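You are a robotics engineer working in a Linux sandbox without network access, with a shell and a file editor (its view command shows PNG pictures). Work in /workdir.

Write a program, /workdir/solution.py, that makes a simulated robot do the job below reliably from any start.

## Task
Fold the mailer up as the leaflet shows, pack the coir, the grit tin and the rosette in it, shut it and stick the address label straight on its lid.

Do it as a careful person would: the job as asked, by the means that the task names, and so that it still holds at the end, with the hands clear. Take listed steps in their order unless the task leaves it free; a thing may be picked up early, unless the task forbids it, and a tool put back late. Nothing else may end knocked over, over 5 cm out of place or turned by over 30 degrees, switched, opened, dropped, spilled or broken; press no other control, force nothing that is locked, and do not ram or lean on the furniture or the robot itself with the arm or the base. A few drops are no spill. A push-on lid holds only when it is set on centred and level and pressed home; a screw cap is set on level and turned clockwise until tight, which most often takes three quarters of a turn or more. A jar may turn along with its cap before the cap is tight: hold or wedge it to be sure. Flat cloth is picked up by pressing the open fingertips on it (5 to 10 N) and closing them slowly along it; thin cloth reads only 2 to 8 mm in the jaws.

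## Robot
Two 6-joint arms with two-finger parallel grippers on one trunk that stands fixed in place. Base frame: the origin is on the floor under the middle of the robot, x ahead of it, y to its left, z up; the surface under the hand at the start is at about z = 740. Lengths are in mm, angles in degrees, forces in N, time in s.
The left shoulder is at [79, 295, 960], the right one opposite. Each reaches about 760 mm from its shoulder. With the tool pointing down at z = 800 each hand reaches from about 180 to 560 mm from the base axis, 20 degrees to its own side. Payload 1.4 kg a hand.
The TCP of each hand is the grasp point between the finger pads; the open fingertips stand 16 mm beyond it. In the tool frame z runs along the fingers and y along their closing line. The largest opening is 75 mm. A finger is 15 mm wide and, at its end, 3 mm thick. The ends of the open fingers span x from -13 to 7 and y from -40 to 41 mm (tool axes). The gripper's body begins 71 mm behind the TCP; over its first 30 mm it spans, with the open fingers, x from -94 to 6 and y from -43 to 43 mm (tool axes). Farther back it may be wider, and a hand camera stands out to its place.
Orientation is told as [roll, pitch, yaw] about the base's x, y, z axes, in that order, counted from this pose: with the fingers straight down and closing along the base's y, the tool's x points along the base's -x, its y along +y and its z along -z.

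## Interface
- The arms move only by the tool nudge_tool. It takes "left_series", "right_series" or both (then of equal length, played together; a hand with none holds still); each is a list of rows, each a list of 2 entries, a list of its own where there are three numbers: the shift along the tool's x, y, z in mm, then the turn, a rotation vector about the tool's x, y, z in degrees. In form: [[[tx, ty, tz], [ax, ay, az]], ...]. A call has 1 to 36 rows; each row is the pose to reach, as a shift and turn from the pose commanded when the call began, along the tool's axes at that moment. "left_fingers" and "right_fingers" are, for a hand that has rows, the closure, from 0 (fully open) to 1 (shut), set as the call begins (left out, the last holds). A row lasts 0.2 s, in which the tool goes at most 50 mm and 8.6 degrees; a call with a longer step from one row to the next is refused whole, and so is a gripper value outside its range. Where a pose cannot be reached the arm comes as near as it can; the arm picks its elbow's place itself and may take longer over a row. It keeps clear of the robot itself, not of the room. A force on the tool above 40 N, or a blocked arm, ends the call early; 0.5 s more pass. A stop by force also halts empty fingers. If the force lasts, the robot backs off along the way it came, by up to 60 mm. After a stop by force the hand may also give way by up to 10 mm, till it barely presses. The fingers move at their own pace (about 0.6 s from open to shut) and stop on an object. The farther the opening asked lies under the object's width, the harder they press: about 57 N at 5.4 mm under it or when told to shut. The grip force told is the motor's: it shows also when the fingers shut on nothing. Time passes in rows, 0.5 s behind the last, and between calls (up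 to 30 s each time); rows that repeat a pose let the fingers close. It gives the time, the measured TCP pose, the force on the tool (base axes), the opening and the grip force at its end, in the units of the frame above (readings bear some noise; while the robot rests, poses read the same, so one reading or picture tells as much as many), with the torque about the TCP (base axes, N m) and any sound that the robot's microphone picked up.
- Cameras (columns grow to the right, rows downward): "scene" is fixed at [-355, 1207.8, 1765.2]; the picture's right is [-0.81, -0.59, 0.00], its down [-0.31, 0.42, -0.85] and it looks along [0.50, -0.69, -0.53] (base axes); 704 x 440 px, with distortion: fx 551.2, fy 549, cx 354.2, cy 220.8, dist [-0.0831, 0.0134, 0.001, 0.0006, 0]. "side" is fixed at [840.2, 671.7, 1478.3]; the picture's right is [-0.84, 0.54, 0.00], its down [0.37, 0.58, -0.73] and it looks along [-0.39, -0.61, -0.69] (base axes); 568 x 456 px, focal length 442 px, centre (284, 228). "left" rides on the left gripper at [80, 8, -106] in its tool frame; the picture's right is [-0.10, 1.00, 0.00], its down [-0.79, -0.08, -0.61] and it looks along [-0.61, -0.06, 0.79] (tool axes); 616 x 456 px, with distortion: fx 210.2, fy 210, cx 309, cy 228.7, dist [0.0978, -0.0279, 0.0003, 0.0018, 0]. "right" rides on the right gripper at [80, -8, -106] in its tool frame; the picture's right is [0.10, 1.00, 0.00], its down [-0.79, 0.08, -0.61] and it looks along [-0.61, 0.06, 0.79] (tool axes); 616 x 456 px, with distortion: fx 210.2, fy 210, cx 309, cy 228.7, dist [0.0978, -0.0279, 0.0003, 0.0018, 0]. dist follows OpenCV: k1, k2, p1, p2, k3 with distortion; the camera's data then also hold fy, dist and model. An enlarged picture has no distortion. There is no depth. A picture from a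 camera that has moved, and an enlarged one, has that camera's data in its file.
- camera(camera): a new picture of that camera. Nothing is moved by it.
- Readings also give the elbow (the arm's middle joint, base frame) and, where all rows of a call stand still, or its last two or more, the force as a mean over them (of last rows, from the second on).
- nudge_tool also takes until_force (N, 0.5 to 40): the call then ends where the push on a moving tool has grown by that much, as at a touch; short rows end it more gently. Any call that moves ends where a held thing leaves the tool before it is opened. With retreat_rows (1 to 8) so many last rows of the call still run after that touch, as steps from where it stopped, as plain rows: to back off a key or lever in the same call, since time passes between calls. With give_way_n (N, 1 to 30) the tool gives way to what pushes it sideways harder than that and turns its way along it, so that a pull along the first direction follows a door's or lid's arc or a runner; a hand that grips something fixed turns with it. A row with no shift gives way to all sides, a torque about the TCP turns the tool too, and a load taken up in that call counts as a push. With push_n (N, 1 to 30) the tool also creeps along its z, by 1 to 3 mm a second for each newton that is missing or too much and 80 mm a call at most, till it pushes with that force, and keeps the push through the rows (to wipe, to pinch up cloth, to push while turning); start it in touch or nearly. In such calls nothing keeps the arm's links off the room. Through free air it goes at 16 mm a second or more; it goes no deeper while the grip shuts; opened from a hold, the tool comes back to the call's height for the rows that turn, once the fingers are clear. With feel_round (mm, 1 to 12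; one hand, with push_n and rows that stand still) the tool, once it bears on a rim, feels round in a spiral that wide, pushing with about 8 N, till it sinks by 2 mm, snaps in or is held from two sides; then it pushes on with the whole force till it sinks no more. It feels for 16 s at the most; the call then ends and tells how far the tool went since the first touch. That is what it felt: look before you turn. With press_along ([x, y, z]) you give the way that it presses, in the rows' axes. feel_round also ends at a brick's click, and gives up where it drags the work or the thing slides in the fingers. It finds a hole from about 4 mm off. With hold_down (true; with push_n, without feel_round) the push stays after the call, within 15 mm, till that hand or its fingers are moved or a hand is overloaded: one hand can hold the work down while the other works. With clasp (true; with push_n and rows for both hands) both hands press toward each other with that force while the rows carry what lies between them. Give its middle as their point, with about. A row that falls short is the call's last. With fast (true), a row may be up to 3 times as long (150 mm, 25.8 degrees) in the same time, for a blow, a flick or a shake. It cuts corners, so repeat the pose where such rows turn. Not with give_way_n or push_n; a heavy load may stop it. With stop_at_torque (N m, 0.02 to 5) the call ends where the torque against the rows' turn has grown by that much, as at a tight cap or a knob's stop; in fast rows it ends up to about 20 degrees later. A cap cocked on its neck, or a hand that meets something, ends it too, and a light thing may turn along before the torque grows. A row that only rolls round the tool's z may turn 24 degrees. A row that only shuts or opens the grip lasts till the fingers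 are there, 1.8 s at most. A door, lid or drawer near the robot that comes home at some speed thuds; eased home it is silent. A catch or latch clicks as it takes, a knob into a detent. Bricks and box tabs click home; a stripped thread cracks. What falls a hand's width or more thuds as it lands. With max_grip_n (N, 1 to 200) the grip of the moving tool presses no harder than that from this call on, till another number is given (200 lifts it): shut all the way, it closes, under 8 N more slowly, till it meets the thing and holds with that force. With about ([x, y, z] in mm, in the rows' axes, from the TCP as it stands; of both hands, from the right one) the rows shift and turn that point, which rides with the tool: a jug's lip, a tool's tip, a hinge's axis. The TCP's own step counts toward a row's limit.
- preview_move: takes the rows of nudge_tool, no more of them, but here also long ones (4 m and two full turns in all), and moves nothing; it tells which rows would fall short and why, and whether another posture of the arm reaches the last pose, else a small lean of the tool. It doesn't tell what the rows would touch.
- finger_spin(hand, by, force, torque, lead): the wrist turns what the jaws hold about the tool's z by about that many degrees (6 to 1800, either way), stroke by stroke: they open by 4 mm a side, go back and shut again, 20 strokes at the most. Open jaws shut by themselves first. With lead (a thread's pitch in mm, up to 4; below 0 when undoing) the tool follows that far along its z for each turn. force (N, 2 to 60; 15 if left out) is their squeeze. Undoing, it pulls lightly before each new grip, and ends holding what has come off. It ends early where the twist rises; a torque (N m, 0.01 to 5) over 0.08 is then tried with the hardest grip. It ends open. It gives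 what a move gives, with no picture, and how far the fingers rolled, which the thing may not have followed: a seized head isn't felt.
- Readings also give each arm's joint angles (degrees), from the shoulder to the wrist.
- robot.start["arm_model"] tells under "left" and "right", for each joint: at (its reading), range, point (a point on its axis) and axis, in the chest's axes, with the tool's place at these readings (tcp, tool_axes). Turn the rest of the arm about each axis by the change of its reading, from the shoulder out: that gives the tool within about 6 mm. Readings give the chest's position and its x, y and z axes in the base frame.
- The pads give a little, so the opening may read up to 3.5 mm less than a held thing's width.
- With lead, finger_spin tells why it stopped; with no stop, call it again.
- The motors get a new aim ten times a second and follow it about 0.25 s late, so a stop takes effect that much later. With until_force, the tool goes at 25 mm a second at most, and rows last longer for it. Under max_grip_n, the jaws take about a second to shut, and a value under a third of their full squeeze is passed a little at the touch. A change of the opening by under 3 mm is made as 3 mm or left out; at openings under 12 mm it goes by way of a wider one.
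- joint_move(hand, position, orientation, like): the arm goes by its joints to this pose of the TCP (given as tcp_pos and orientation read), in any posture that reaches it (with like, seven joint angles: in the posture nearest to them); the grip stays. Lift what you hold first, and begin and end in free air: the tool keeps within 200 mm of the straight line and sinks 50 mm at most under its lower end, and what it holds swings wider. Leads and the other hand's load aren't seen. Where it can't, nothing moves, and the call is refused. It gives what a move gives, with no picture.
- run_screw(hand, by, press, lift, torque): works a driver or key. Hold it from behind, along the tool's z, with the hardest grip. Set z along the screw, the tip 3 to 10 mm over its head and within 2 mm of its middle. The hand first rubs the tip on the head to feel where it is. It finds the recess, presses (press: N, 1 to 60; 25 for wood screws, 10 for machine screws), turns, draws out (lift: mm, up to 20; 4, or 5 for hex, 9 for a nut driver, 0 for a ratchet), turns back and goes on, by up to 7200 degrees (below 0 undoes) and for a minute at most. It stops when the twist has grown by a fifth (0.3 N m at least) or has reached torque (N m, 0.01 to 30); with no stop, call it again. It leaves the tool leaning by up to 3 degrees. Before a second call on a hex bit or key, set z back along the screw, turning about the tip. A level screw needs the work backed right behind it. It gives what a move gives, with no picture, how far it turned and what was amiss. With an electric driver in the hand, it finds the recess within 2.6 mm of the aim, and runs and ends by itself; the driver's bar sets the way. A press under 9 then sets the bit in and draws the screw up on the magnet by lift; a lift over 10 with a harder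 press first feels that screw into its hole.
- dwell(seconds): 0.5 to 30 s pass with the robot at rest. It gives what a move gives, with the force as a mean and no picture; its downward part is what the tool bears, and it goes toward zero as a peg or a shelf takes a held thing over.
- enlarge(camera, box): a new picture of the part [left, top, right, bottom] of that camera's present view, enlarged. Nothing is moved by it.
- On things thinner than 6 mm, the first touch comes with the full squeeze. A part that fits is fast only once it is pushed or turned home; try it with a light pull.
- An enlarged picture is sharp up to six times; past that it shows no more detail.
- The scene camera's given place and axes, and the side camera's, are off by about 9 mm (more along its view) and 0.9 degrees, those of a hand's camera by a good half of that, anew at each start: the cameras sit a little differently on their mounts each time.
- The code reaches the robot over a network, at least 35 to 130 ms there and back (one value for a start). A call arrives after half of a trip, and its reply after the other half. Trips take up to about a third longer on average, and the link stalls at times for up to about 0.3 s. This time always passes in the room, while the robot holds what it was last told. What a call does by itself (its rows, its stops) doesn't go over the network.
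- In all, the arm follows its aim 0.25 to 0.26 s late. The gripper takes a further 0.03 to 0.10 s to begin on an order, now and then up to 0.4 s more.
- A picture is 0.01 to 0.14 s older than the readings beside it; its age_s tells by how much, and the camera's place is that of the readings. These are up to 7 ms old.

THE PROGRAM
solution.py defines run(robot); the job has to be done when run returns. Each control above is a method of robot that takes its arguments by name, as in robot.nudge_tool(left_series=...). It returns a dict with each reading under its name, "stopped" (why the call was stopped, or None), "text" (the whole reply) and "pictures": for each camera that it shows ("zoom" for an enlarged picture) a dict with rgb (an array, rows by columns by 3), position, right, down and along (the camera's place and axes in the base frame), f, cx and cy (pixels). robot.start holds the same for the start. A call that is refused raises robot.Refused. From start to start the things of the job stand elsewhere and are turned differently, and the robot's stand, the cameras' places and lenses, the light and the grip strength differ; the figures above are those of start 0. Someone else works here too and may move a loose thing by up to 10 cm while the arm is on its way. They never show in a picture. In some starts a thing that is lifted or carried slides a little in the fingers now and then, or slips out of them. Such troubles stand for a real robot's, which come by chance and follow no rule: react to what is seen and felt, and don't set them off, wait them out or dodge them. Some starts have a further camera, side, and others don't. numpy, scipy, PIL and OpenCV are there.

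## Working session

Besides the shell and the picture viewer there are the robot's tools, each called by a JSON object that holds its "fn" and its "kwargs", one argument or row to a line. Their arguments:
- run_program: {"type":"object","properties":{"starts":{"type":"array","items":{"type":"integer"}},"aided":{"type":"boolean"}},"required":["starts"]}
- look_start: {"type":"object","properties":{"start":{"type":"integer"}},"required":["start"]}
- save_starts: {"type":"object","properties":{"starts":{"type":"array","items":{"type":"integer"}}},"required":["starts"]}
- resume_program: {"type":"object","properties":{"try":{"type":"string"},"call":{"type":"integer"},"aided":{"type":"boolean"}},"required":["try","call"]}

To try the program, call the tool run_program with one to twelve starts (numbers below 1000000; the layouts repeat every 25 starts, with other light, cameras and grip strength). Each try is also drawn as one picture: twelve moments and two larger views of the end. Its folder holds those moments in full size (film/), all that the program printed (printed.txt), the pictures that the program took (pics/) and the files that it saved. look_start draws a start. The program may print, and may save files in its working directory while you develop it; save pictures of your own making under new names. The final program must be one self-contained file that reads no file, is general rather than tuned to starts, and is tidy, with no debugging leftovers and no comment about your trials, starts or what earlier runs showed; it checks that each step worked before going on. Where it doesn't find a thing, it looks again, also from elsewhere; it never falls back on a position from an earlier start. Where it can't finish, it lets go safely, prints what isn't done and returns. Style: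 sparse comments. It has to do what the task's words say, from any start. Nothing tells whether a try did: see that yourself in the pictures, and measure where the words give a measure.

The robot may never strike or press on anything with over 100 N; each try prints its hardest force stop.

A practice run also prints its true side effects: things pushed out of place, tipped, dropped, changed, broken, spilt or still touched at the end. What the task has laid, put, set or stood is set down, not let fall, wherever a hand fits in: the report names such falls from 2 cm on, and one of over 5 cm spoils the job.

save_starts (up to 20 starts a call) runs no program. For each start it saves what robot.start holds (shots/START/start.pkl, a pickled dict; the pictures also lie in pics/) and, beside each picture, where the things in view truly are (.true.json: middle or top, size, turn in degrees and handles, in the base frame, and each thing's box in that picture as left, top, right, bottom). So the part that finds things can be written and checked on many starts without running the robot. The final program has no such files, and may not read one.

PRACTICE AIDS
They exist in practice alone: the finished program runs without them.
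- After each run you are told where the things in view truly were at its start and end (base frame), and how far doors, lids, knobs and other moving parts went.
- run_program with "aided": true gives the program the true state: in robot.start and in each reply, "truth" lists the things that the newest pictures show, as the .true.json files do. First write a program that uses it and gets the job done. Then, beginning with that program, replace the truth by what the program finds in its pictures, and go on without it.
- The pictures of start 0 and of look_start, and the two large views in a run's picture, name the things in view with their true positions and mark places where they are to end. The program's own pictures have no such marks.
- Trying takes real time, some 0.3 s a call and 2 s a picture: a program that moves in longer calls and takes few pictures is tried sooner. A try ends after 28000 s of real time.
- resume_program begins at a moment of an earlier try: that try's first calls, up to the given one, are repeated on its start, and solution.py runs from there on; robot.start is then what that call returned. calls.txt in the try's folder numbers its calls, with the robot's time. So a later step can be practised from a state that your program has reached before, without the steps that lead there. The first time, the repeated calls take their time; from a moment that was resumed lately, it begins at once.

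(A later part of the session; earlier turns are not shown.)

{"fn": "run_program", "kwargs": {
  "starts": [2,3,4,8,20,11],
  "aided": true
}}

```text
start 2: the program ran to its end; ended at 407 s after 224 calls; force stops 0; side effects: parcel right side is still touched; parcel right inner is still touched; picture: runs/173_start2/film.png
truly, at the start (base frame, mm): mailer middle [303.0, 32.0, 741.0], turned -75.0 degrees; coir middle [327.0, 424.0, 760.0], turned 38.0 degrees; mailer inside top [307.0, 33.0, 743.0], turned -75.0 degrees; grit tin middle [380.0, 358.0, 760.0], turned 38.0 degrees; rosette middle [431.0, 291.0, 766.0], turned 38.0 degrees; address label middle [353.0, -352.0, 815.0], turned -96.0 degrees; mailer front wall middle [208.0, 6.0, 741.0], turned to 0.0 degrees (shut 90.0, open 0.0); mailer right front ear middle [242.0, -118.0, 741.0], turned to -0.0 degrees (shut 90.0, open 0.0); mailer right outer wall middle [338.0, -102.0, 741.0], turned to 0.0 degrees (shut 90.0, open 0.0); mailer right wall top middle [348.0, -138.0, 741.0], turned to 0.0 degrees (shut 90.0, open 0.0); mailer back wall middle [398.0, 57.0, 741.0], turned to -0.0 degrees (shut 90.0, open 0.0); mailer left front ear middle [176.0, 131.0, 741.0], turned to -0.0 degrees (shut 90.0, open 0.0); mailer right back ear middle [430.0, -68.0, 741.0], turned to 0.0 degrees (shut 90.0, open 0.0); mailer left outer wall middle [268.0, 165.0, 741.0], turned to 0.0 degrees (shut 90.0, open 0.0); mailer right inner wall middle [357.0, -175.0, 741.0], turned to 0.0 degrees (shut 90.0, open 0.0); mailer left wall top middle [258.0, 202.0, 741.0], turned to 0.0 degrees (shut 90.0, open 0.0)
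truly, at the end (base frame, mm): mailer middle [336.0, 26.0, 742.0], turned -85.0 degrees; coir middle [327.0, 428.0, 760.0], turned 39.0 degrees; mailer inside top [340.0, 27.0, 743.0], turned -85.0 degrees; grit tin middle [380.0, 362.0, 760.0], turned 39.0 degrees; rosette middle [431.0, 296.0, 766.0], turned 39.0 degrees; address label middle [352.0, -352.0, 815.0], turned -96.0 degrees; mailer right inner wall middle [344.0, -70.0, 777.0], turned to 98.8 degrees (shut 90.0, open 0.0); mailer right outer wall middle [345.0, -77.0, 776.0], turned to 89.8 degrees (shut 90.0, open 0.0); mailer left front ear middle [291.0, 123.0, 776.0], turned to 89.7 degrees (shut 90.0, open 0.0); mailer right wall top middle [344.0, -73.0, 811.0], turned to 81.6 degrees (shut 90.0, open 0.0); mailer right front ear middle [308.0, -77.0, 776.0], turned to 89.6 degrees (shut 90.0, open 0.0); mailer right back ear middle [379.0, -70.0, 774.0], turned to 89.6 degrees (shut 90.0, open 0.0); mailer left back ear middle [362.0, 129.0, 774.0], turned to 89.7 degrees (shut 90.0, open 0.0); mailer left outer wall middle [324.0, 164.0, 742.0], turned to 0.7 degrees (shut 90.0, open 0.0); mailer left wall top middle [321.0, 202.0, 742.0], turned to 1.1 degrees (shut 90.0, open 0.0); mailer front wall middle [271.0, 21.0, 776.0], turned to 87.5 degrees (shut 90.0, open 0.0)
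truly, parts that move: mailer front wall turns from 90 (shut) to 0 (open) degrees: 0 at the start, 0 to 91.8 on the way, 87.5 at the end; mailer right front ear turns from 90 (shut) to 0 (open) degrees: -0 at the start, -1.2 to 169.4 on the way, 89.6 at the end; mailer right outer wall turns from 90 (shut) to 0 (open) degrees: 0 at the start, 0 to 90.4 on the way, 89.8 at the end; mailer right wall top turns from 90 (shut) to 0 (open) degrees: 0 at the start, -0.3 to 81.6 on the way, 81.6 at the end; mailer back wall turns from 90 (shut) to 0 (open) degrees: -0 at the start, -0.1 to 163.6 on the way, 92 at the end; mailer left front ear turns from 90 (shut) to 0 (open) degrees: -0 at the start, -0 to 172 on the way, 89.7 at the end; mailer right back ear turns from 90 (shut) to 0 (open) degrees: 0 at the start, -78.8 to 172 on the way, 89.6 at the end; mailer left outer wall turns from 90 (shut) to 0 (open) degrees: 0 at the start, 0 to 12.9 on the way, 0.7 at the end

start 3: the program ran to its end; ended at 428 s after 249 calls; force stops 0; side effects: parcel right back ear is still touched; parcel left back ear is still touched; picture: runs/173_start3/film.png
truly, at the start (base frame, mm): mailer middle [357.0, 59.0, 741.0], turned -109.0 degrees; coir middle [546.0, 377.0, 760.0], turned -99.0 degrees; mailer inside top [361.0, 58.0, 743.0], turned -109.0 degrees; grit tin middle [462.0, 390.0, 760.0], turned -99.0 degrees; rosette middle [380.0, 404.0, 766.0], turned -99.0 degrees; address label middle [417.0, -331.0, 815.0], turned -70.0 degrees; label feeder middle [452.0, -318.0, 777.0], turned -70.0 degrees; mailer left inner wall middle [426.0, 261.0, 741.0], turned to 0.0 degrees (shut 90.0, open 0.0); mailer left front ear middle [307.0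, 213.0, 741.0], turned to -0.0 degrees (shut 90.0, open 0.0); mailer left wall top middle [414.0, 226.0, 741.0], turned to 0.0 degrees (shut 90.0, open 0.0); goods board middle [462.0, 390.0, 744.0], turned -99.0 degrees; mailer left outer wall middle [402.0, 190.0, 741.0], turned to 0.0 degrees (shut 90.0, open 0.0); mailer right inner wall middle [288.0, -142.0, 741.0], turned to 0.0 degrees (shut 90.0, open 0.0); mailer left back ear middle [491.0, 150.0, 741.0], turned to 0.0 degrees (shut 90.0, open 0.0); mailer right wall top middle [300.0, -107.0, 741.0], turned to 0.0 degrees (shut 90.0, open 0.0); mailer front wall middle [264.0, 91.0, 741.0], turned to 0.0 degrees (shut 90.0, open 0.0)
truly, at the end (base frame, mm): mailer middle [345.0, 116.0, 742.0], turned -118.0 degrees; coir middle [546.0, 382.0, 760.0], turned -102.0 degrees; mailer inside top [349.0, 114.0, 743.0], turned -118.0 degrees; grit tin middle [463.0, 399.0, 760.0], turned -102.0 degrees; rosette middle [382.0, 418.0, 766.0], turned -102.0 degrees; address label middle [417.0, -333.0, 815.0], turned -70.0 degrees; mailer right back ear middle [327.0, -13.0, 774.0], turned to 39.8 degrees (shut 90.0, open 0.0); mailer left back ear middle [419.0, 175.0, 775.0], turned to 117.2 degrees (shut 90.0, open 0.0); mailer right outer wall middle [280.0, -6.0, 742.0], turned to 0.3 degrees (shut 90.0, open 0.0); mailer left outer wall middle [410.0, 238.0, 742.0], turned to -0.3 degrees (shut 90.0, open 0.0); mailer right wall top middle [262.0, -39.0, 742.0], turned to 0.7 degrees (shut 90.0, open 0.0); mailer back wall middle [401.0, 86.0, 777.0], turned to 91.5 degrees (shut 90.0, open 0.0); mailer left front ear middle [342.0, 258.0, 779.0], turned to 35.2 degrees (shut 90.0, open 0.0); mailer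 right lid wing middle [356.0, -24.0, 872.0], turned to 1.4 degrees (shut 90.0, open 0.0); mailer right inner wall middle [245.0, -72.0, 743.0], turned to 0.8 degrees (shut 90.0, open 0.0); mailer left wall top middle [428.0, 271.0, 742.0], turned to 0.3 degrees (shut 90.0, open 0.0)
truly, parts that move: mailer left inner wall turns from 90 (shut) to 0 (open) degrees: 0 at the start, -0.1 to 0 on the way, -0 at the end; mailer left front ear turns from 90 (shut) to 0 (open) degrees: -0 at the start, -0 to 77.6 on the way, 35.2 at the end; mailer left wall top turns from 90 (shut) to 0 (open) degrees: 0 at the start, 0 to 0.7 on the way, 0.3 at the end; mailer left outer wall turns from 90 (shut) to 0 (open) degrees: 0 at the start, -0.3 to 0.5 on the way, -0.3 at the end; mailer right inner wall turns from 90 (shut) to 0 (open) degrees: 0 at the start, 0 to 1.7 on the way, 0.8 at the end; mailer left back ear turns from 90 (shut) to 0 (open) degrees: 0 at the start, -78.8 to 172 on the way, 117.2 at the end; mailer right wall top turns from 90 (shut) to 0 (open) degrees: 0 at the start, -0.1 to 2 on the way, 0.7 at the end; mailer front wall turns from 90 (shut) to 0 (open) degrees: 0 at the start, 0 to 96.8 on the way, 54.6 at the end

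start 4: the program ran to its end; ended at 269 s after 144 calls; force stops 1, the hardest at 40 N; side effects: parcel front is still touched; picture: runs/173_start4/film.png
truly, at the start (base frame, mm): mailer middle [327.0, 143.0, 741.0], turned -83.0 degrees; coir middle [260.0, 475.0, 760.0], turned 78.0 degrees; mailer inside top [331.0, 144.0, 743.0], turned -83.0 degrees; grit tin middle [343.0, 457.0, 760.0], turned 78.0 degrees; rosette middle [424.0, 438.0, 766.0], turned 78.0 degrees; address label middle [394.0, -254.0, 815.0], turned -61.0 degrees; mailer right front ear middle [247.0, 3.0, 741.0], turned to -0.0 degrees (shut 90.0, open 0.0); goods board middle [343.0, 457.0, 744.0], turned 78.0 degrees; mailer left inner wall middle [299.0, 354.0, 741.0], turned to 0.0 degrees (shut 90.0, open 0.0); mailer front wall middle [230.0, 130.0, 741.0], turned to 0.0 degrees (shut 90.0, open 0.0); mailer right outer wall middle [345.0, 6.0, 741.0], turned to 0.0 degrees (shut 90.0, open 0.0); mailer left wall top middle [304.0, 317.0, 741.0], turned to 0.0 degrees (shut 90.0, open 0.0); mailer right wall top middle [350.0, -31.0, 741.0], turned to 0.0 degrees (shut 90.0, open 0.0); mailer left outer wall middle [309.0, 280.0, 741.0], turned to 0.0 degrees (shut 90.0, open 0.0); mailer right inner wall middle [355.0, -68.0, 741.0], turned to 0.0 degrees (shut 90.0, open 0.0); mailer right back ear middle [440.0, 28.0, 741.0], turned to 0.0 degrees (shut 90.0, open 0.0)
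truly, at the end (base frame, mm): mailer middle [384.0, 93.0, 741.0], turned -87.0 degrees; coir middle [260.0, 475.0, 760.0], turned 78.0 degrees; mailer inside top [388.0, 93.0, 743.0], turned -87.0 degrees; grit tin middle [343.0, 457.0, 760.0], turned 78.0 degrees; rosette middle [424.0, 438.0, 766.0], turned 78.0 degrees; address label middle [395.0, -258.0, 815.0], turned -60.0 degrees; mailer front wall middle [322.0, 89.0, 776.0], turned to 92.9 degrees (shut 90.0, open 0.0); mailer right front ear middle [330.0, -40.0, 775.0], turned to 0.2 degrees (shut 90.0, open 0.0); mailer left front ear middle [322.0, 217.0, 774.0], turned to 14.9 degrees (shut 90.0, open 0.0); mailer left back ear middle [419.0, 194.0, 779.0], turned to 91.0 degrees (shut 90.0, open 0.0); mailer right outer wall middle [392.0, -45.0, 742.0], turned to 0.4 degrees (shut 90.0, open 0.0); mailer left outer wall middle [376.0, 230.0, 742.0], turned to 0.0 degrees (shut 90.0, open 0.0); mailer left lid wing middle [482.0, 216.0, 865.0], turned to 4.0 degrees (shut 90.0, open 0.0); mailer left wall top middle [374.0, 268.0, 742.0], turned to 0.7 degrees (shut 90.0, open 0.0); mailer right wall top middle [394.0, -83.0, 742.0], turned to 0.8 degrees (shut 90.0, open 0.0); mailer back wall middle [453.0, 97.0, 776.0], turned to 81.1 degrees (shut 90.0, open 0.0)
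truly, parts that move: mailer right front ear turns from 90 (shut) to 0 (open) degrees: -0 at the start, -0 to 0.2 on the way, 0.2 at the end; mailer left inner wall turns from 90 (shut) to 0 (open) degrees: 0 at the start, -0.1 to 1.3 on the way, 0.8 at the end; mailer front wall turns from 90 (shut) to 0 (open) degrees: 0 at the start, 0 to 97.8 on the way, 92.9 at the end; mailer right outer wall turns from 90 (shut) to 0 (open) degrees: 0 at the start, -0.2 to 0.7 on the way, 0.4 at the end; mailer left wall top turns from 90 (shut) to 0 (open) degrees: 0 at the start, 0 to 1.8 on the way, 0.7 at the end; mailer right wall top turns from 90 (shut) to 0 (open) degrees: 0 at the start, 0 to 1 on the way, 0.8 at the end; mailer left outer wall turns from 90 (shut) to 0 (open) degrees: 0 at the start, -0.2 to 4.2 on the way, 0 at the end; mailer right inner wall turns from 90 (shut) to 0 (open) degrees: 0 at the start, 0 to 0.8 on the way, 0.7 at the end

start 8: the program ran to its end; ended at 520 s after 174 calls; force stops 4, the hardest at 45 N; side effects: parcel goods was pushed out of place; picture: runs/173_start8/film.png
truly, at the start (base frame, mm): mailer middle [404.0, 69.0, 741.0], turned -93.0 degrees; coir middle [586.0, 349.0, 760.0], turned -100.0 degrees; mailer inside top [408.0, 68.0, 743.0], turned -93.0 degrees; grit tin middle [502.0, 363.0, 760.0], turned -100.0 degrees; rosette middle [420.0, 379.0, 766.0], turned -100.0 degrees; address label middle [476.0, -360.0, 815.0], turned -95.0 degrees; mailer right front ear middle [299.0, -54.0, 741.0], turned to -0.0 degrees (shut 90.0, open 0.0); mailer front wall middle [305.0, 74.0, 741.0], turned to 0.0 degrees (shut 90.0, open 0.0); mailer right outer wall middle [396.0, -69.0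, 741.0], turned to 0.0 degrees (shut 90.0, open 0.0); mailer right wall top middle [394.0, -107.0, 741.0], turned to 0.0 degrees (shut 90.0, open 0.0); mailer right inner wall middle [392.0, -144.0, 741.0], turned to 0.0 degrees (shut 90.0, open 0.0); mailer right back ear middle [493.0, -65.0, 741.0], turned to 0.0 degrees (shut 90.0, open 0.0); mailer left front ear middle [314.0, 203.0, 741.0], turned to -0.0 degrees (shut 90.0, open 0.0); mailer back wall middle [502.0, 63.0, 741.0], turned to -0.0 degrees (shut 90.0, open 0.0); mailer left outer wall middle [411.0, 206.0, 741.0], turned to 0.0 degrees (shut 90.0, open 0.0); mailer left wall top middle [414.0, 244.0, 741.0], turned to 0.0 degrees (shut 90.0, open 0.0)
truly, at the end (base frame, mm): mailer middle [482.0, 125.0, 741.0], turned -104.0 degrees; coir middle [614.0, 398.0, 760.0], turned -106.0 degrees; mailer inside top [486.0, 124.0, 743.0], turned -104.0 degrees; grit tin middle [532.0, 421.0, 760.0], turned -106.0 degrees; rosette middle [453.0, 445.0, 766.0], turned -105.0 degrees; address label middle [476.0, -360.0, 815.0], turned -95.0 degrees; mailer tuck flap middle [432.0, 137.0, 930.0], turned to 0.6 degrees (shut 90.0, open 0.0); mailer right inner wall middle [429.0, -82.0, 742.0], turned to 0.0 degrees (shut 90.0, open 0.0); mailer right wall top middle [438.0, -46.0, 742.0], turned to 0.3 degrees (shut 90.0, open 0.0); mailer right front ear middle [356.0, 24.0, 742.0], turned to 0.0 degrees (shut 90.0, open 0.0); mailer lid middle [488.0, 123.0, 857.0], turned to 23.0 degrees (shut 90.0, open 0.0); mailer right outer wall middle [448.0, -9.0, 742.0], turned to 0.0 degrees (shut 90.0, open 0.0); mailer front wall middle [387.0, 149.0, 742.0], turned to 0.3 degrees (shut 90.0, open 0.0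); mailer right lid wing middle [459.0, 9.0, 858.0], turned to -1.1 degrees (shut 90.0, open 0.0); mailer left lid wing middle [517.0, 238.0, 857.0], turned to 1.5 degrees (shut 90.0, open 0.0); mailer left front ear middle [419.0, 274.0, 742.0], turned to 1.3 degrees (shut 90.0, open 0.0)
truly, parts that move: mailer right front ear turns from 90 (shut) to 0 (open) degrees: -0 at the start, -0.1 to 0.2 on the way, 0 at the end; mailer front wall turns from 90 (shut) to 0 (open) degrees: 0 at the start, 0 to 0.3 on the way, 0.3 at the end; mailer right outer wall turns from 90 (shut) to 0 (open) degrees: 0 at the start, -0.6 to 0.1 on the way, 0 at the end; mailer right wall top turns from 90 (shut) to 0 (open) degrees: 0 at the start, 0 to 0.4 on the way, 0.3 at the end; mailer right inner wall turns from 90 (shut) to 0 (open) degrees: 0 at the start, 0 to 0 on the way, 0 at the end; mailer right back ear turns from 90 (shut) to 0 (open) degrees: 0 at the start, -78.8 to 0.3 on the way, -41.8 at the end; mailer left front ear turns from 90 (shut) to 0 (open) degrees: -0 at the start, -0 to 1.3 on the way, 1.3 at the end; mailer back wall turns from 90 (shut) to 0 (open) degrees: -0 at the start, -0.1 to 163.3 on the way, 105.4 at the end

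start 20: the program ran to its end; ended at 493 s after 271 calls; force stops 2, the hardest at 48 N; side effects: none; picture: runs/173_start20/film.png
truly, at the start (base frame, mm): mailer middle [431.0, -41.0, 741.0], turned -102.0 degrees; coir middle [516.0, 445.0, 760.0], turned -12.0 degrees; mailer inside top [435.0, -42.0, 743.0], turned -102.0 degrees; grit tin middle [498.0, 362.0, 760.0], turned -12.0 degrees; rosette middle [479.0, 280.0, 766.0], turned -12.0 degrees; address label middle [507.0, -331.0, 815.0], turned -118.0 degrees; goods board middle [498.0, 362.0, 744.0], turned -12.0 degrees; mailer left inner wall middle [475.0, 167.0, 741.0], turned to 0.0 degrees (shut 90.0, open 0.0); mailer left front ear middle [362.0, 105.0, 741.0], turned to -0.0 degrees (shut 90.0, open 0.0); mailer left wall top middle [467.0, 131.0, 741.0], turned to 0.0 degrees (shut 90.0, open 0.0); mailer right inner wall middle [388.0, -250.0, 741.0], turned to 0.0 degrees (shut 90.0, open 0.0); mailer left outer wall middle [459.0, 94.0, 741.0], turned to 0.0 degrees (shut 90.0, open 0.0); mailer right wall top middle [395.0, -214.0, 741.0], turned to 0.0 degrees (shut 90.0, open 0.0); label feeder middle [539.0, -348.0, 777.0], turned -118.0 degrees; mailer right outer wall middle [403.0, -176.0, 741.0], turned to 0.0 degrees (shut 90.0, open 0.0); mailer right front ear middle [310.0, -148.0, 741.0], turned to -0.0 degrees (shut 90.0, open 0.0)
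truly, at the end (base frame, mm): mailer middle [381.0, 14.0, 741.0], turned -89.0 degrees; coir middle [516.0, 445.0, 760.0], turned -12.0 degrees; mailer inside top [385.0, 14.0, 743.0], turned -89.0 degrees; grit tin middle [498.0, 362.0, 760.0], turned -12.0 degrees; rosette middle [479.0, 280.0, 766.0], turned -12.0 degrees; address label middle [507.0, -331.0, 815.0], turned -118.0 degrees; mailer left wall top middle [380.0, 115.0, 811.0], turned to 82.0 degrees (shut 90.0, open 0.0); mailer right wall top middle [383.0, -86.0, 811.0], turned to 78.7 degrees (shut 90.0, open 0.0); mailer left lid wing middle [464.0, 133.0, 871.0], turned to 2.8 degrees (shut 90.0, open 0.0); mailer right lid wing middle [468.0, -103.0, 871.0], turned to 0.0 degrees (shut 90.0, open 0.0); mailer left front ear middle [345.0, 114.0, 775.0], turned to 89.6 degrees (shut 90.0, open 0.0); mailer right front ear middle [347.0, -86.0, 775.0], turned to 89.6 degrees (shut 90.0, open 0.0); mailer left outer wall middle [380.0, 118.0, 776.0], turned to 89.6 degrees (shut 90.0, open 0.0); mailer left inner wall middle [380.0, 111.0, 777.0], turned to 97.3 degrees (shut 90.0, open 0.0); mailer right outer wall middle [383.0, -89.0, 776.0], turned to 89.7 degrees (shut 90.0, open 0.0); mailer right inner wall middle [383.0, -82.0, 778.0], turned to 100.6 degrees (shut 90.0, open 0.0)
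truly, parts that move: mailer left inner wall turns from 90 (shut) to 0 (open) degrees: 0 at the start, -0.5 to 109.4 on the way, 97.3 at the end; mailer left front ear turns from 90 (shut) to 0 (open) degrees: -0 at the start, -0 to 172 on the way, 89.6 at the end; mailer left wall top turns from 90 (shut) to 0 (open) degrees: 0 at the start, 0 to 99.4 on the way, 82 at the end; mailer right inner wall turns from 90 (shut) to 0 (open) degrees: 0 at the start, 0 to 109.3 on the way, 100.6 at the end; mailer left outer wall turns from 90 (shut) to 0 (open) degrees: 0 at the start, -0.2 to 90.4 on the way, 89.6 at the end; mailer right wall top turns from 90 (shut) to 0 (open) degrees: 0 at the start, 0 to 92.5 on the way, 78.7 at the end; mailer right outer wall turns from 90 (shut) to 0 (open) degrees: 0 at the start, -0.4 to 90.3 on the way, 89.7 at the end; mailer right front ear turns from 90 (shut) to 0 (open) degrees: -0 at the start, -0 to 167.6 on the way, 89.6 at the end

start 11: the program ran to its end; ended at 322 s after 190 calls; force stops 1, the hardest at 40 N; side effects: parcel front is still touched; picture: runs/173_start11/film.png
truly, at the start (base frame, mm): mailer middle [296.0, 68.0, 741.0], turned -123.0 degrees; coir middle [444.0, 429.0, 760.0], turned -90.0 degrees; mailer inside top [299.0, 66.0, 743.0], turned -123.0 degrees; grit tin middle [359.0, 429.0, 760.0], turned -90.0 degrees; rosette middle [275.0, 430.0, 766.0], turned -90.0 degrees; address label middle [365.0, -290.0, 815.0], turned -79.0 degrees; mailer right outer wall middle [221.0, -48.0, 741.0], turned to 0.0 degrees (shut 90.0, open 0.0); mailer front wall middle [213.0, 121.0, 741.0], turned to 0.0 degrees (shut 90.0, open 0.0); mailer back wall middle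 [379.0, 15.0, 741.0], turned to -0.0 degrees (shut 90.0, open 0.0); mailer right front ear middle [144.0, 12.0, 741.0], turned to -0.0 degrees (shut 90.0, open 0.0); mailer right wall top middle [201.0, -80.0, 741.0], turned to 0.0 degrees (shut 90.0, open 0.0); mailer right back ear middle [308.0, -93.0, 741.0], turned to 0.0 degrees (shut 90.0, open 0.0); mailer right inner wall middle [181.0, -111.0, 741.0], turned to 0.0 degrees (shut 90.0, open 0.0); mailer left outer wall middle [370.0, 185.0, 741.0], turned to 0.0 degrees (shut 90.0, open 0.0); goods board middle [359.0, 429.0, 744.0], turned -90.0 degrees; mailer left front ear middle [283.0, 229.0, 741.0], turned to -0.0 degrees (shut 90.0, open 0.0)
truly, at the end (base frame, mm): mailer middle [394.0, 51.0, 741.0], turned -90.0 degrees; coir middle [444.0, 429.0, 760.0], turned -90.0 degrees; mailer inside top [398.0, 51.0, 743.0], turned -90.0 degrees; grit tin middle [359.0, 429.0, 760.0], turned -90.0 degrees; rosette middle [275.0, 430.0, 766.0], turned -90.0 degrees; address label middle [364.0, -296.0, 815.0], turned -81.0 degrees; mailer front wall middle [332.0, 51.0, 776.0], turned to 92.9 degrees (shut 90.0, open 0.0); mailer right front ear middle [331.0, -78.0, 775.0], turned to -1.4 degrees (shut 90.0, open 0.0); mailer left front ear middle [339.0, 179.0, 774.0], turned to 16.3 degrees (shut 90.0, open 0.0); mailer left back ear middle [436.0, 151.0, 780.0], turned to 91.1 degrees (shut 90.0, open 0.0); mailer right outer wall middle [394.0, -87.0, 742.0], turned to 0.3 degrees (shut 90.0, open 0.0); mailer left outer wall middle [394.0, 189.0, 742.0], turned to 0.0 degrees (shut 90.0, open 0.0); mailer left lid wing middle [498.0, 169.0, 867.0], turned to 0.6 degrees (shut 90.0, open 0.0);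 mailer right wall top middle [394.0, -125.0, 742.0], turned to 0.2 degrees (shut 90.0, open 0.0); mailer left wall top middle [394.0, 227.0, 742.0], turned to 0.9 degrees (shut 90.0, open 0.0); mailer back wall middle [465.0, 51.0, 775.0], turned to 77.9 degrees (shut 90.0, open 0.0)
truly, parts that move: mailer right outer wall turns from 90 (shut) to 0 (open) degrees: 0 at the start, -0.1 to 2.2 on the way, 0.3 at the end; mailer front wall turns from 90 (shut) to 0 (open) degrees: 0 at the start, 0 to 97.3 on the way, 92.9 at the end; mailer back wall turns from 90 (shut) to 0 (open) degrees: -0 at the start, -0.1 to 162.9 on the way, 77.9 at the end; mailer right front ear turns from 90 (shut) to 0 (open) degrees: -0 at the start, -1.6 to 0.4 on the way, -1.4 at the end; mailer right wall top turns from 90 (shut) to 0 (open) degrees: 0 at the start, 0 to 0.3 on the way, 0.2 at the end; mailer right back ear turns from 90 (shut) to 0 (open) degrees: 0 at the start, -78.6 to 0.1 on the way, -22.4 at the end; mailer right inner wall turns from 90 (shut) to 0 (open) degrees: 0 at the start, 0 to 0.1 on the way, 0.1 at the end; mailer left outer wall turns from 90 (shut) to 0 (open) degrees: 0 at the start, -0.5 to 3.8 on the way, 0 at the end
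```

```bash
cd /workdir; ./bs
```

```text
## 173_start11 == first_ears /160 t=252 stops:1 short:0
FAILED the left front ear does not stay in
  ALL front 93 | back 78 | lid -13 | left front ear 16 | left back ear 91 | right back ear -22 | M [397.9  56.4] 1
## 173_start2 == first_side /188 t=352 stops:0 short:2
FAILED the left hand did not get clear
  ALL front 88 | back 92 | lid -11 | left front ear 90 | left back ear 90 | left wing 2 | right front ear 90 | right back ear 90 | right outer 90 | right top 82 | right inner 99 | M [345.7  31.7] 6
## 173_start20 == pack /271 t=493 stops:2 short:1
## 173_start3 == second_ears /204 t=353 stops:0 short:25
FAILED the right back ear does not stay in
  ALL front 55 | back 92 | lid -14 | left front ear 35 | left back ear 117 | left wing 3 | right back ear 40 | M [342.5 120. ] -27
## 173_start4 == first_ears /116 t=200 stops:1 short:9
FAILED the left front ear does not stay in
  ALL front 93 | back 81 | lid -22 | left front ear 15 | left back ear 91 | left wing 4 | right back ear -36 | M [382.2 101.6] 5
## 173_start8 == first_ears /154 t=409 stops:4 short:1
FAILED the mailer is not to be seen as it should be
  ALL back 105 | lid 23 | left back ear -42 | right back ear -42 | M [483.9 123.6] -14
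```

```bash
cd /workdir; cat > sg <<'E'
#!/bin/bash
# sg run_start from [to]
sed -n "/== $2/,/== ${3:-zzz}/p" /workdir/runs/$(ls /workdir/runs | grep "^$1\$")/log.txt | sed 's/(1 is at the shoulder)//; s/(the readings are from after.*//; s/; the commanded pose is now.*//; s/the force on the tool passed its limit/FORCE/; s/stopped in row/row/' | cut -c1-${W:-170}
E
chmod +x sg; ./sg 173_start8 crease_back | head -50; ./sg 173_start11 raise_front
```

```text
== crease_back /98 t=160
99 crease_back:108 LOOK R q0.37 err 4 -2 r0.3 t0 back=111/73? lid=40/41 Lwin=-10/23
100 crease_back:111 go R 10 52 62 F -7 5 4 w0 back=132 lid=18 Lwin=11 x=395 y=-9 yaw=-4
101 crease_back:113 go L -46 152 79 F 0 1 -1 w0 R -1 52 48 F 1 -1 5 w0 back=142 lid=34 Lwin=-1 Rbe=-11 y=-11 !! row 6 (left hand): the held thing left the tool
102 crease_back:113 go L -53 134 68 F 1 1 4 w0 R -10 53 33 F 2 -2 28 w0 back=149 lid=43 Lbe=-26 Rbe=-26
103 crease_back:113 go L -55 134 64 F 0 2 4 w0 R -13 55 25 F 2 -2 33 w0 back=152 lid=39 Rbe=-38
104 crease_back:113 go L -55 134 64 F 0 2 4 w0 R -16 56 20 F 1 -2 33 w0 back=158 lid=31 Rbe=-58
105 crease_back:113 go L -55 134 64 F 0 2 4 w0 R -16 56 15 F -1 0 33 w0 back=163 lid=25 Rbe=-77
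106 crease_back:114 go L -19 139 84 F -5 -2 2 w0 Lbe=-79 Rbe=-79
107 crease_back:115 go L -37 131 94 F 1 -1 -4 w0 R 6 51 58 F -4 2 0 w0 back=136 Lbe=-43 Rbe=-42 x=404 y=-6
108 crease_back:115 go R 83 228 125 F 7 -2 -1 w0 Lwin=1
109 crease_back:116 go L 38 134 138 F -7 -1 0 w0
== raise_front /109 t=183
[380. -20. 740.] 16 -20.2
110 raise_front:144 go L 59 159 110 F -8 -5 2 w0
111 raise_front:147 trav R -29 237 191 F 5 0 1 w74.9 back=105
112 raise_front:147 LOOK R q0.20 err -10 -1 r4.6 t6 back=85/105 lid=-23/23 Lwin=2/2
113 look:60 go R -30 236 191 F 2 0 0 w74.9
114 look:60 trav R -29 236 168 F 0 0 3 w74.9
115 raise_front:147 LOOK R q0.20 err -12 -2 r4.8 t5 back=82/105 lid=-31/23 Lwin=-2/2
edge -0.687196116408586
116 raise_front:149 go L 59 159 135 F 2 1 -2 w0
117 raise_front:147 trav R -56 217 193 F 5 1 1 w74.9
118 raise_front:147 LOOK R q0.39 err 1 0 r0.6 t1 front=-1/0? back=96/105 lid=-38/23 Lwin=8/2
edge -2.2555983680912277
119 raise_front:149 go L 60 158 164 F 9 4 -2 w0
120 raise_front:147 trav R -54 215 193 F -5 2 -2 w74.9
121 raise_front:147 LOOK R q0.42 err 0 0 r0.6 t1 front=-0/0? back=98/105 lid=-41/23 Lwin=6/2
edge -1.756117207788634
122 take_front:137 trav R -95 122 49 F 2 0 4 w74.9 x=408 y=44 yaw=-13
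123 take_front:137 sett R -91 122 52 F 0 1 -3 w74.9 y=48
124 take_front:137 sett R -90 121 53 F 1 -2 -4 w74.9
125 take_front:137 go R -100 131 23 F -4 1 3 w74.5 x=415 y=52 !! row 5 (right hand): FORCE at 40 N 
126 take_front:138 insi R -101 135 18 F -3 -1 2 w44.5 x=427 y=58 !! row 3 (right hand): FORCE at 44 N 
127 take_front:138 insi R -95 139 14 F -3 3 3 w23.8
128 take_front:138 insi R -81 141 28 F -1 -1 -4 w0 x=429
129 raise_front:151 jaws R -80 148 28 F 1 -3 -4 w74.9 x=432 y=65 yaw=-15
130 raise_front:151 leav R -102 172 89 F 3 -2 -2 w74.9
131 raise_front:147 trav R -17 300 193 F -5 2 -2 w74.9
132 raise_front:147 LOOK R q0.20 err 1 -71 r1.2 t3 front=11/0? back=101/105 lid=-43/23 Lwin=6/2
edge -3.251483075849478
133 take_front:137 trav R -98 125 46 F -1 7 3 w74.9 back=126 x=444 y=109 yaw=-24 tilt=2
134 take_front:137 trav R -97 116 53 F -1 9 2 w74.9 x=450 y=115 tilt=4
135 take_front:137 sett R -96 119 51 F -1 -1 2 w74.9
136 take_front:137 go R -110 125 25 F 1 -3 -2 w74.9 back=132 x=457 yaw=-22 tilt=0
137 take_front:138 insi R -103 125 20 F -13 13 38 w44.9 back=134 x=472 y=123 !! row 4 (right hand): FORCE at 45 N 
138 take_front:138 insi R -103 134 14 F -2 -4 5 w23.4
139 take_front:138 insi R -97 141 21 F -1 1 -4 w0 x=477
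140 raise_front:151 jaws R -96 142 24 F 0 -4 -2 w74.9 back=128
141 raise_front:151 leav R -123 163 83 F 2 -6 -2 w74.9 back=106
== raise_front /141 t=218
[380.  60. 740.] 28 -7.800000000000001
142 raise_front:144 go L 149 144 108 F -8 0 1 w2 lid=-18 Lbe=-32 Lwin=-4 Lout=1 x=421 y=37 yaw=41 tilt=15
143 raise_front:147 trav R -173 110 219 F 6 3 2 w74.3 back=73
144 raise_front:147 trav R -175 110 206 F 5 2 1 w74.3
145 raise_front:147 LOOK R q0.45 err -1 -3 r-0.4 t0 back=75/73 lid=-21/-18 Lbe=-42/-32 Lwin=7/-4
edge 66.17492466197007
146 take_front:137 trav R -103 65 130 F 0 0 4 w74.3
147 take_front:137 trav R -103 58 120 F -1 1 3 w74.3
148 take_front:137 sett R -104 54 119 F 0 0 2 w74.3
149 take_front:137 sett R -104 54 118 F 6 2 -1 w74.3
150 take_front:137 go R -90 60 51 F -6 -1 2 w74.3
151 take_front:138 insi R -89 59 60 F 1 1 -4 w45.4 y=39 tilt=20
152 take_front:138 insi R -87 59 73 F 1 0 -2 w23.2 front=9 x=426 y=42 tilt=25 !! row 3 (right hand): the held thing left the tool
153 take_front:138 insi R -87 59 76 F -4 -1 2 w23.1 tilt=27
154 take_front:138 insi R -73 58 89 F -4 -1 3 w2.2 front=34 lid=-16 Lbe=-29
155 raise_front:152 jaws L 145 141 105 F -3 0 0 w36 Lwin=0 x=424
156 raise_front:152 go L 168 172 123 F -8 0 2 w36 back=87 Rbe=-12
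157 raise_front:154 go R -64 60 37 F -8 -1 3 w2.1 front=90 Lbe=-32 Rbe=-23 Rout=2 x=429 y=50 tilt=4
158 approach:65 trav L 25 217 164 F 5 -3 1 w0
159 approach:65 trav L 29 211 169 F -3 3 -2 w0
160 raise_front:157 LOOK L q0.33 err -1 -2 r-0.8 t3 front=94/91 back=82/85 lid=-14/-14? Lwin=13/0 Rbe=-41/-23
== first_ears /160 t=252
161 tow:163 go R -62 58 36 F 5 -3 -1 w2 front=94 back=85 x=376 y=62 yaw=5
162 first_ears:246 hold R -63 59 30 F 1 0 8 w2 tilt=2
163 first_ears:246 hold R -62 60 30 F 2 0 12 w2
164 first_ears:246 hold R -61 60 28 F 1 -4 15 w2
165 first_ears:246 hold R -61 60 27 F 2 -4 17 w2 tilt=0
166 approach:65 trav L -42 211 169 F -6 -2 -1 w0
167 first_ears:246 LOOK L q0.43 err 2 1 r0.0 t0 front=89/96 Lwin=13/0 Rbe=-41/-23
168 fold_ear:179 trav L 48 206 110 F -6 -2 1 w0
169 fold_ear:179 go L 132 119 24 F 10 1 -4 w0
170 fold_ear:180 go L 75 62 42 F -7 1 3 w0 front=97 back=60 lid=-13 Lbe=172
171 fold_ear:181 go L 36 103 104 F 1 1 -4 w0 Lbe=92
172 fold_ear:182 LOOK L q0.37 err 0 1 r-0.3 t0 front=89/96 lid=-19/-13 Lbe=91/92 Lwin=13/0
173 fold_ear:179 trav L -80 155 107 F 3 -2 -2 w0 back=72 Rbe=-14
174 fold_ear:179 trav L -84 156 111 F 5 -1 0 w0
175 fold_ear:179 go L -88 155 37 F 0 1 3 w0
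176 fold_ear:180 go L -84 66 33 F 3 0 -2 w0 back=76 Lfe=23 Rbe=-20 x=385 y=57 yaw=0
177 fold_ear:181 go L -33 97 108 F 1 -1 -4 w0 front=94 Lfe=9 y=63 yaw=3
178 fold_ear:182 LOOK L q0.39 err 1 -1 r-0.6 t0 Lfe=9/9 Lbe=92/92 Lwin=13/0
179 fold_ear:179 trav L -78 152 113 F 5 -2 0 w0
180 fold_ear:179 go L -79 152 37 F -1 0 3 w0
181 fold_ear:180 go L -82 71 30 F 3 2 -2 w0 Lfe=31 Rbe=-22 x=394 y=56 yaw=0
182 fold_ear:181 go L -26 104 104 F 0 -1 -4 w0 Lfe=13 y=58
183 fold_ear:182 LOOK L q0.40 err 1 0 r-0.1 t0 Lfe=13/13 Lbe=91/91 Lwin=13/0
184 fold_ear:179 trav L -80 152 112 F 5 -1 -1 w0
185 fold_ear:179 go L -82 154 37 F 0 0 3 w0
186 fold_ear:180 go L -81 74 31 F 3 4 -2 w0 Lfe=32 x=398 y=53
187 fold_ear:181 go L -19 102 106 F 0 -1 -4 w0 Lfe=16 y=56
188 fold_ear:182 LOOK L q0.40 err 1 -1 r-0.4 t0 Lfe=16/16 Lbe=91/91 Lwin=13/1
FAILED the left front ear does not stay in
  ALL front 93 | back 78 | lid -13 | left front ear 16 | left back ear 91 | right back ear -22 | M [397.9  56.4] 1
```

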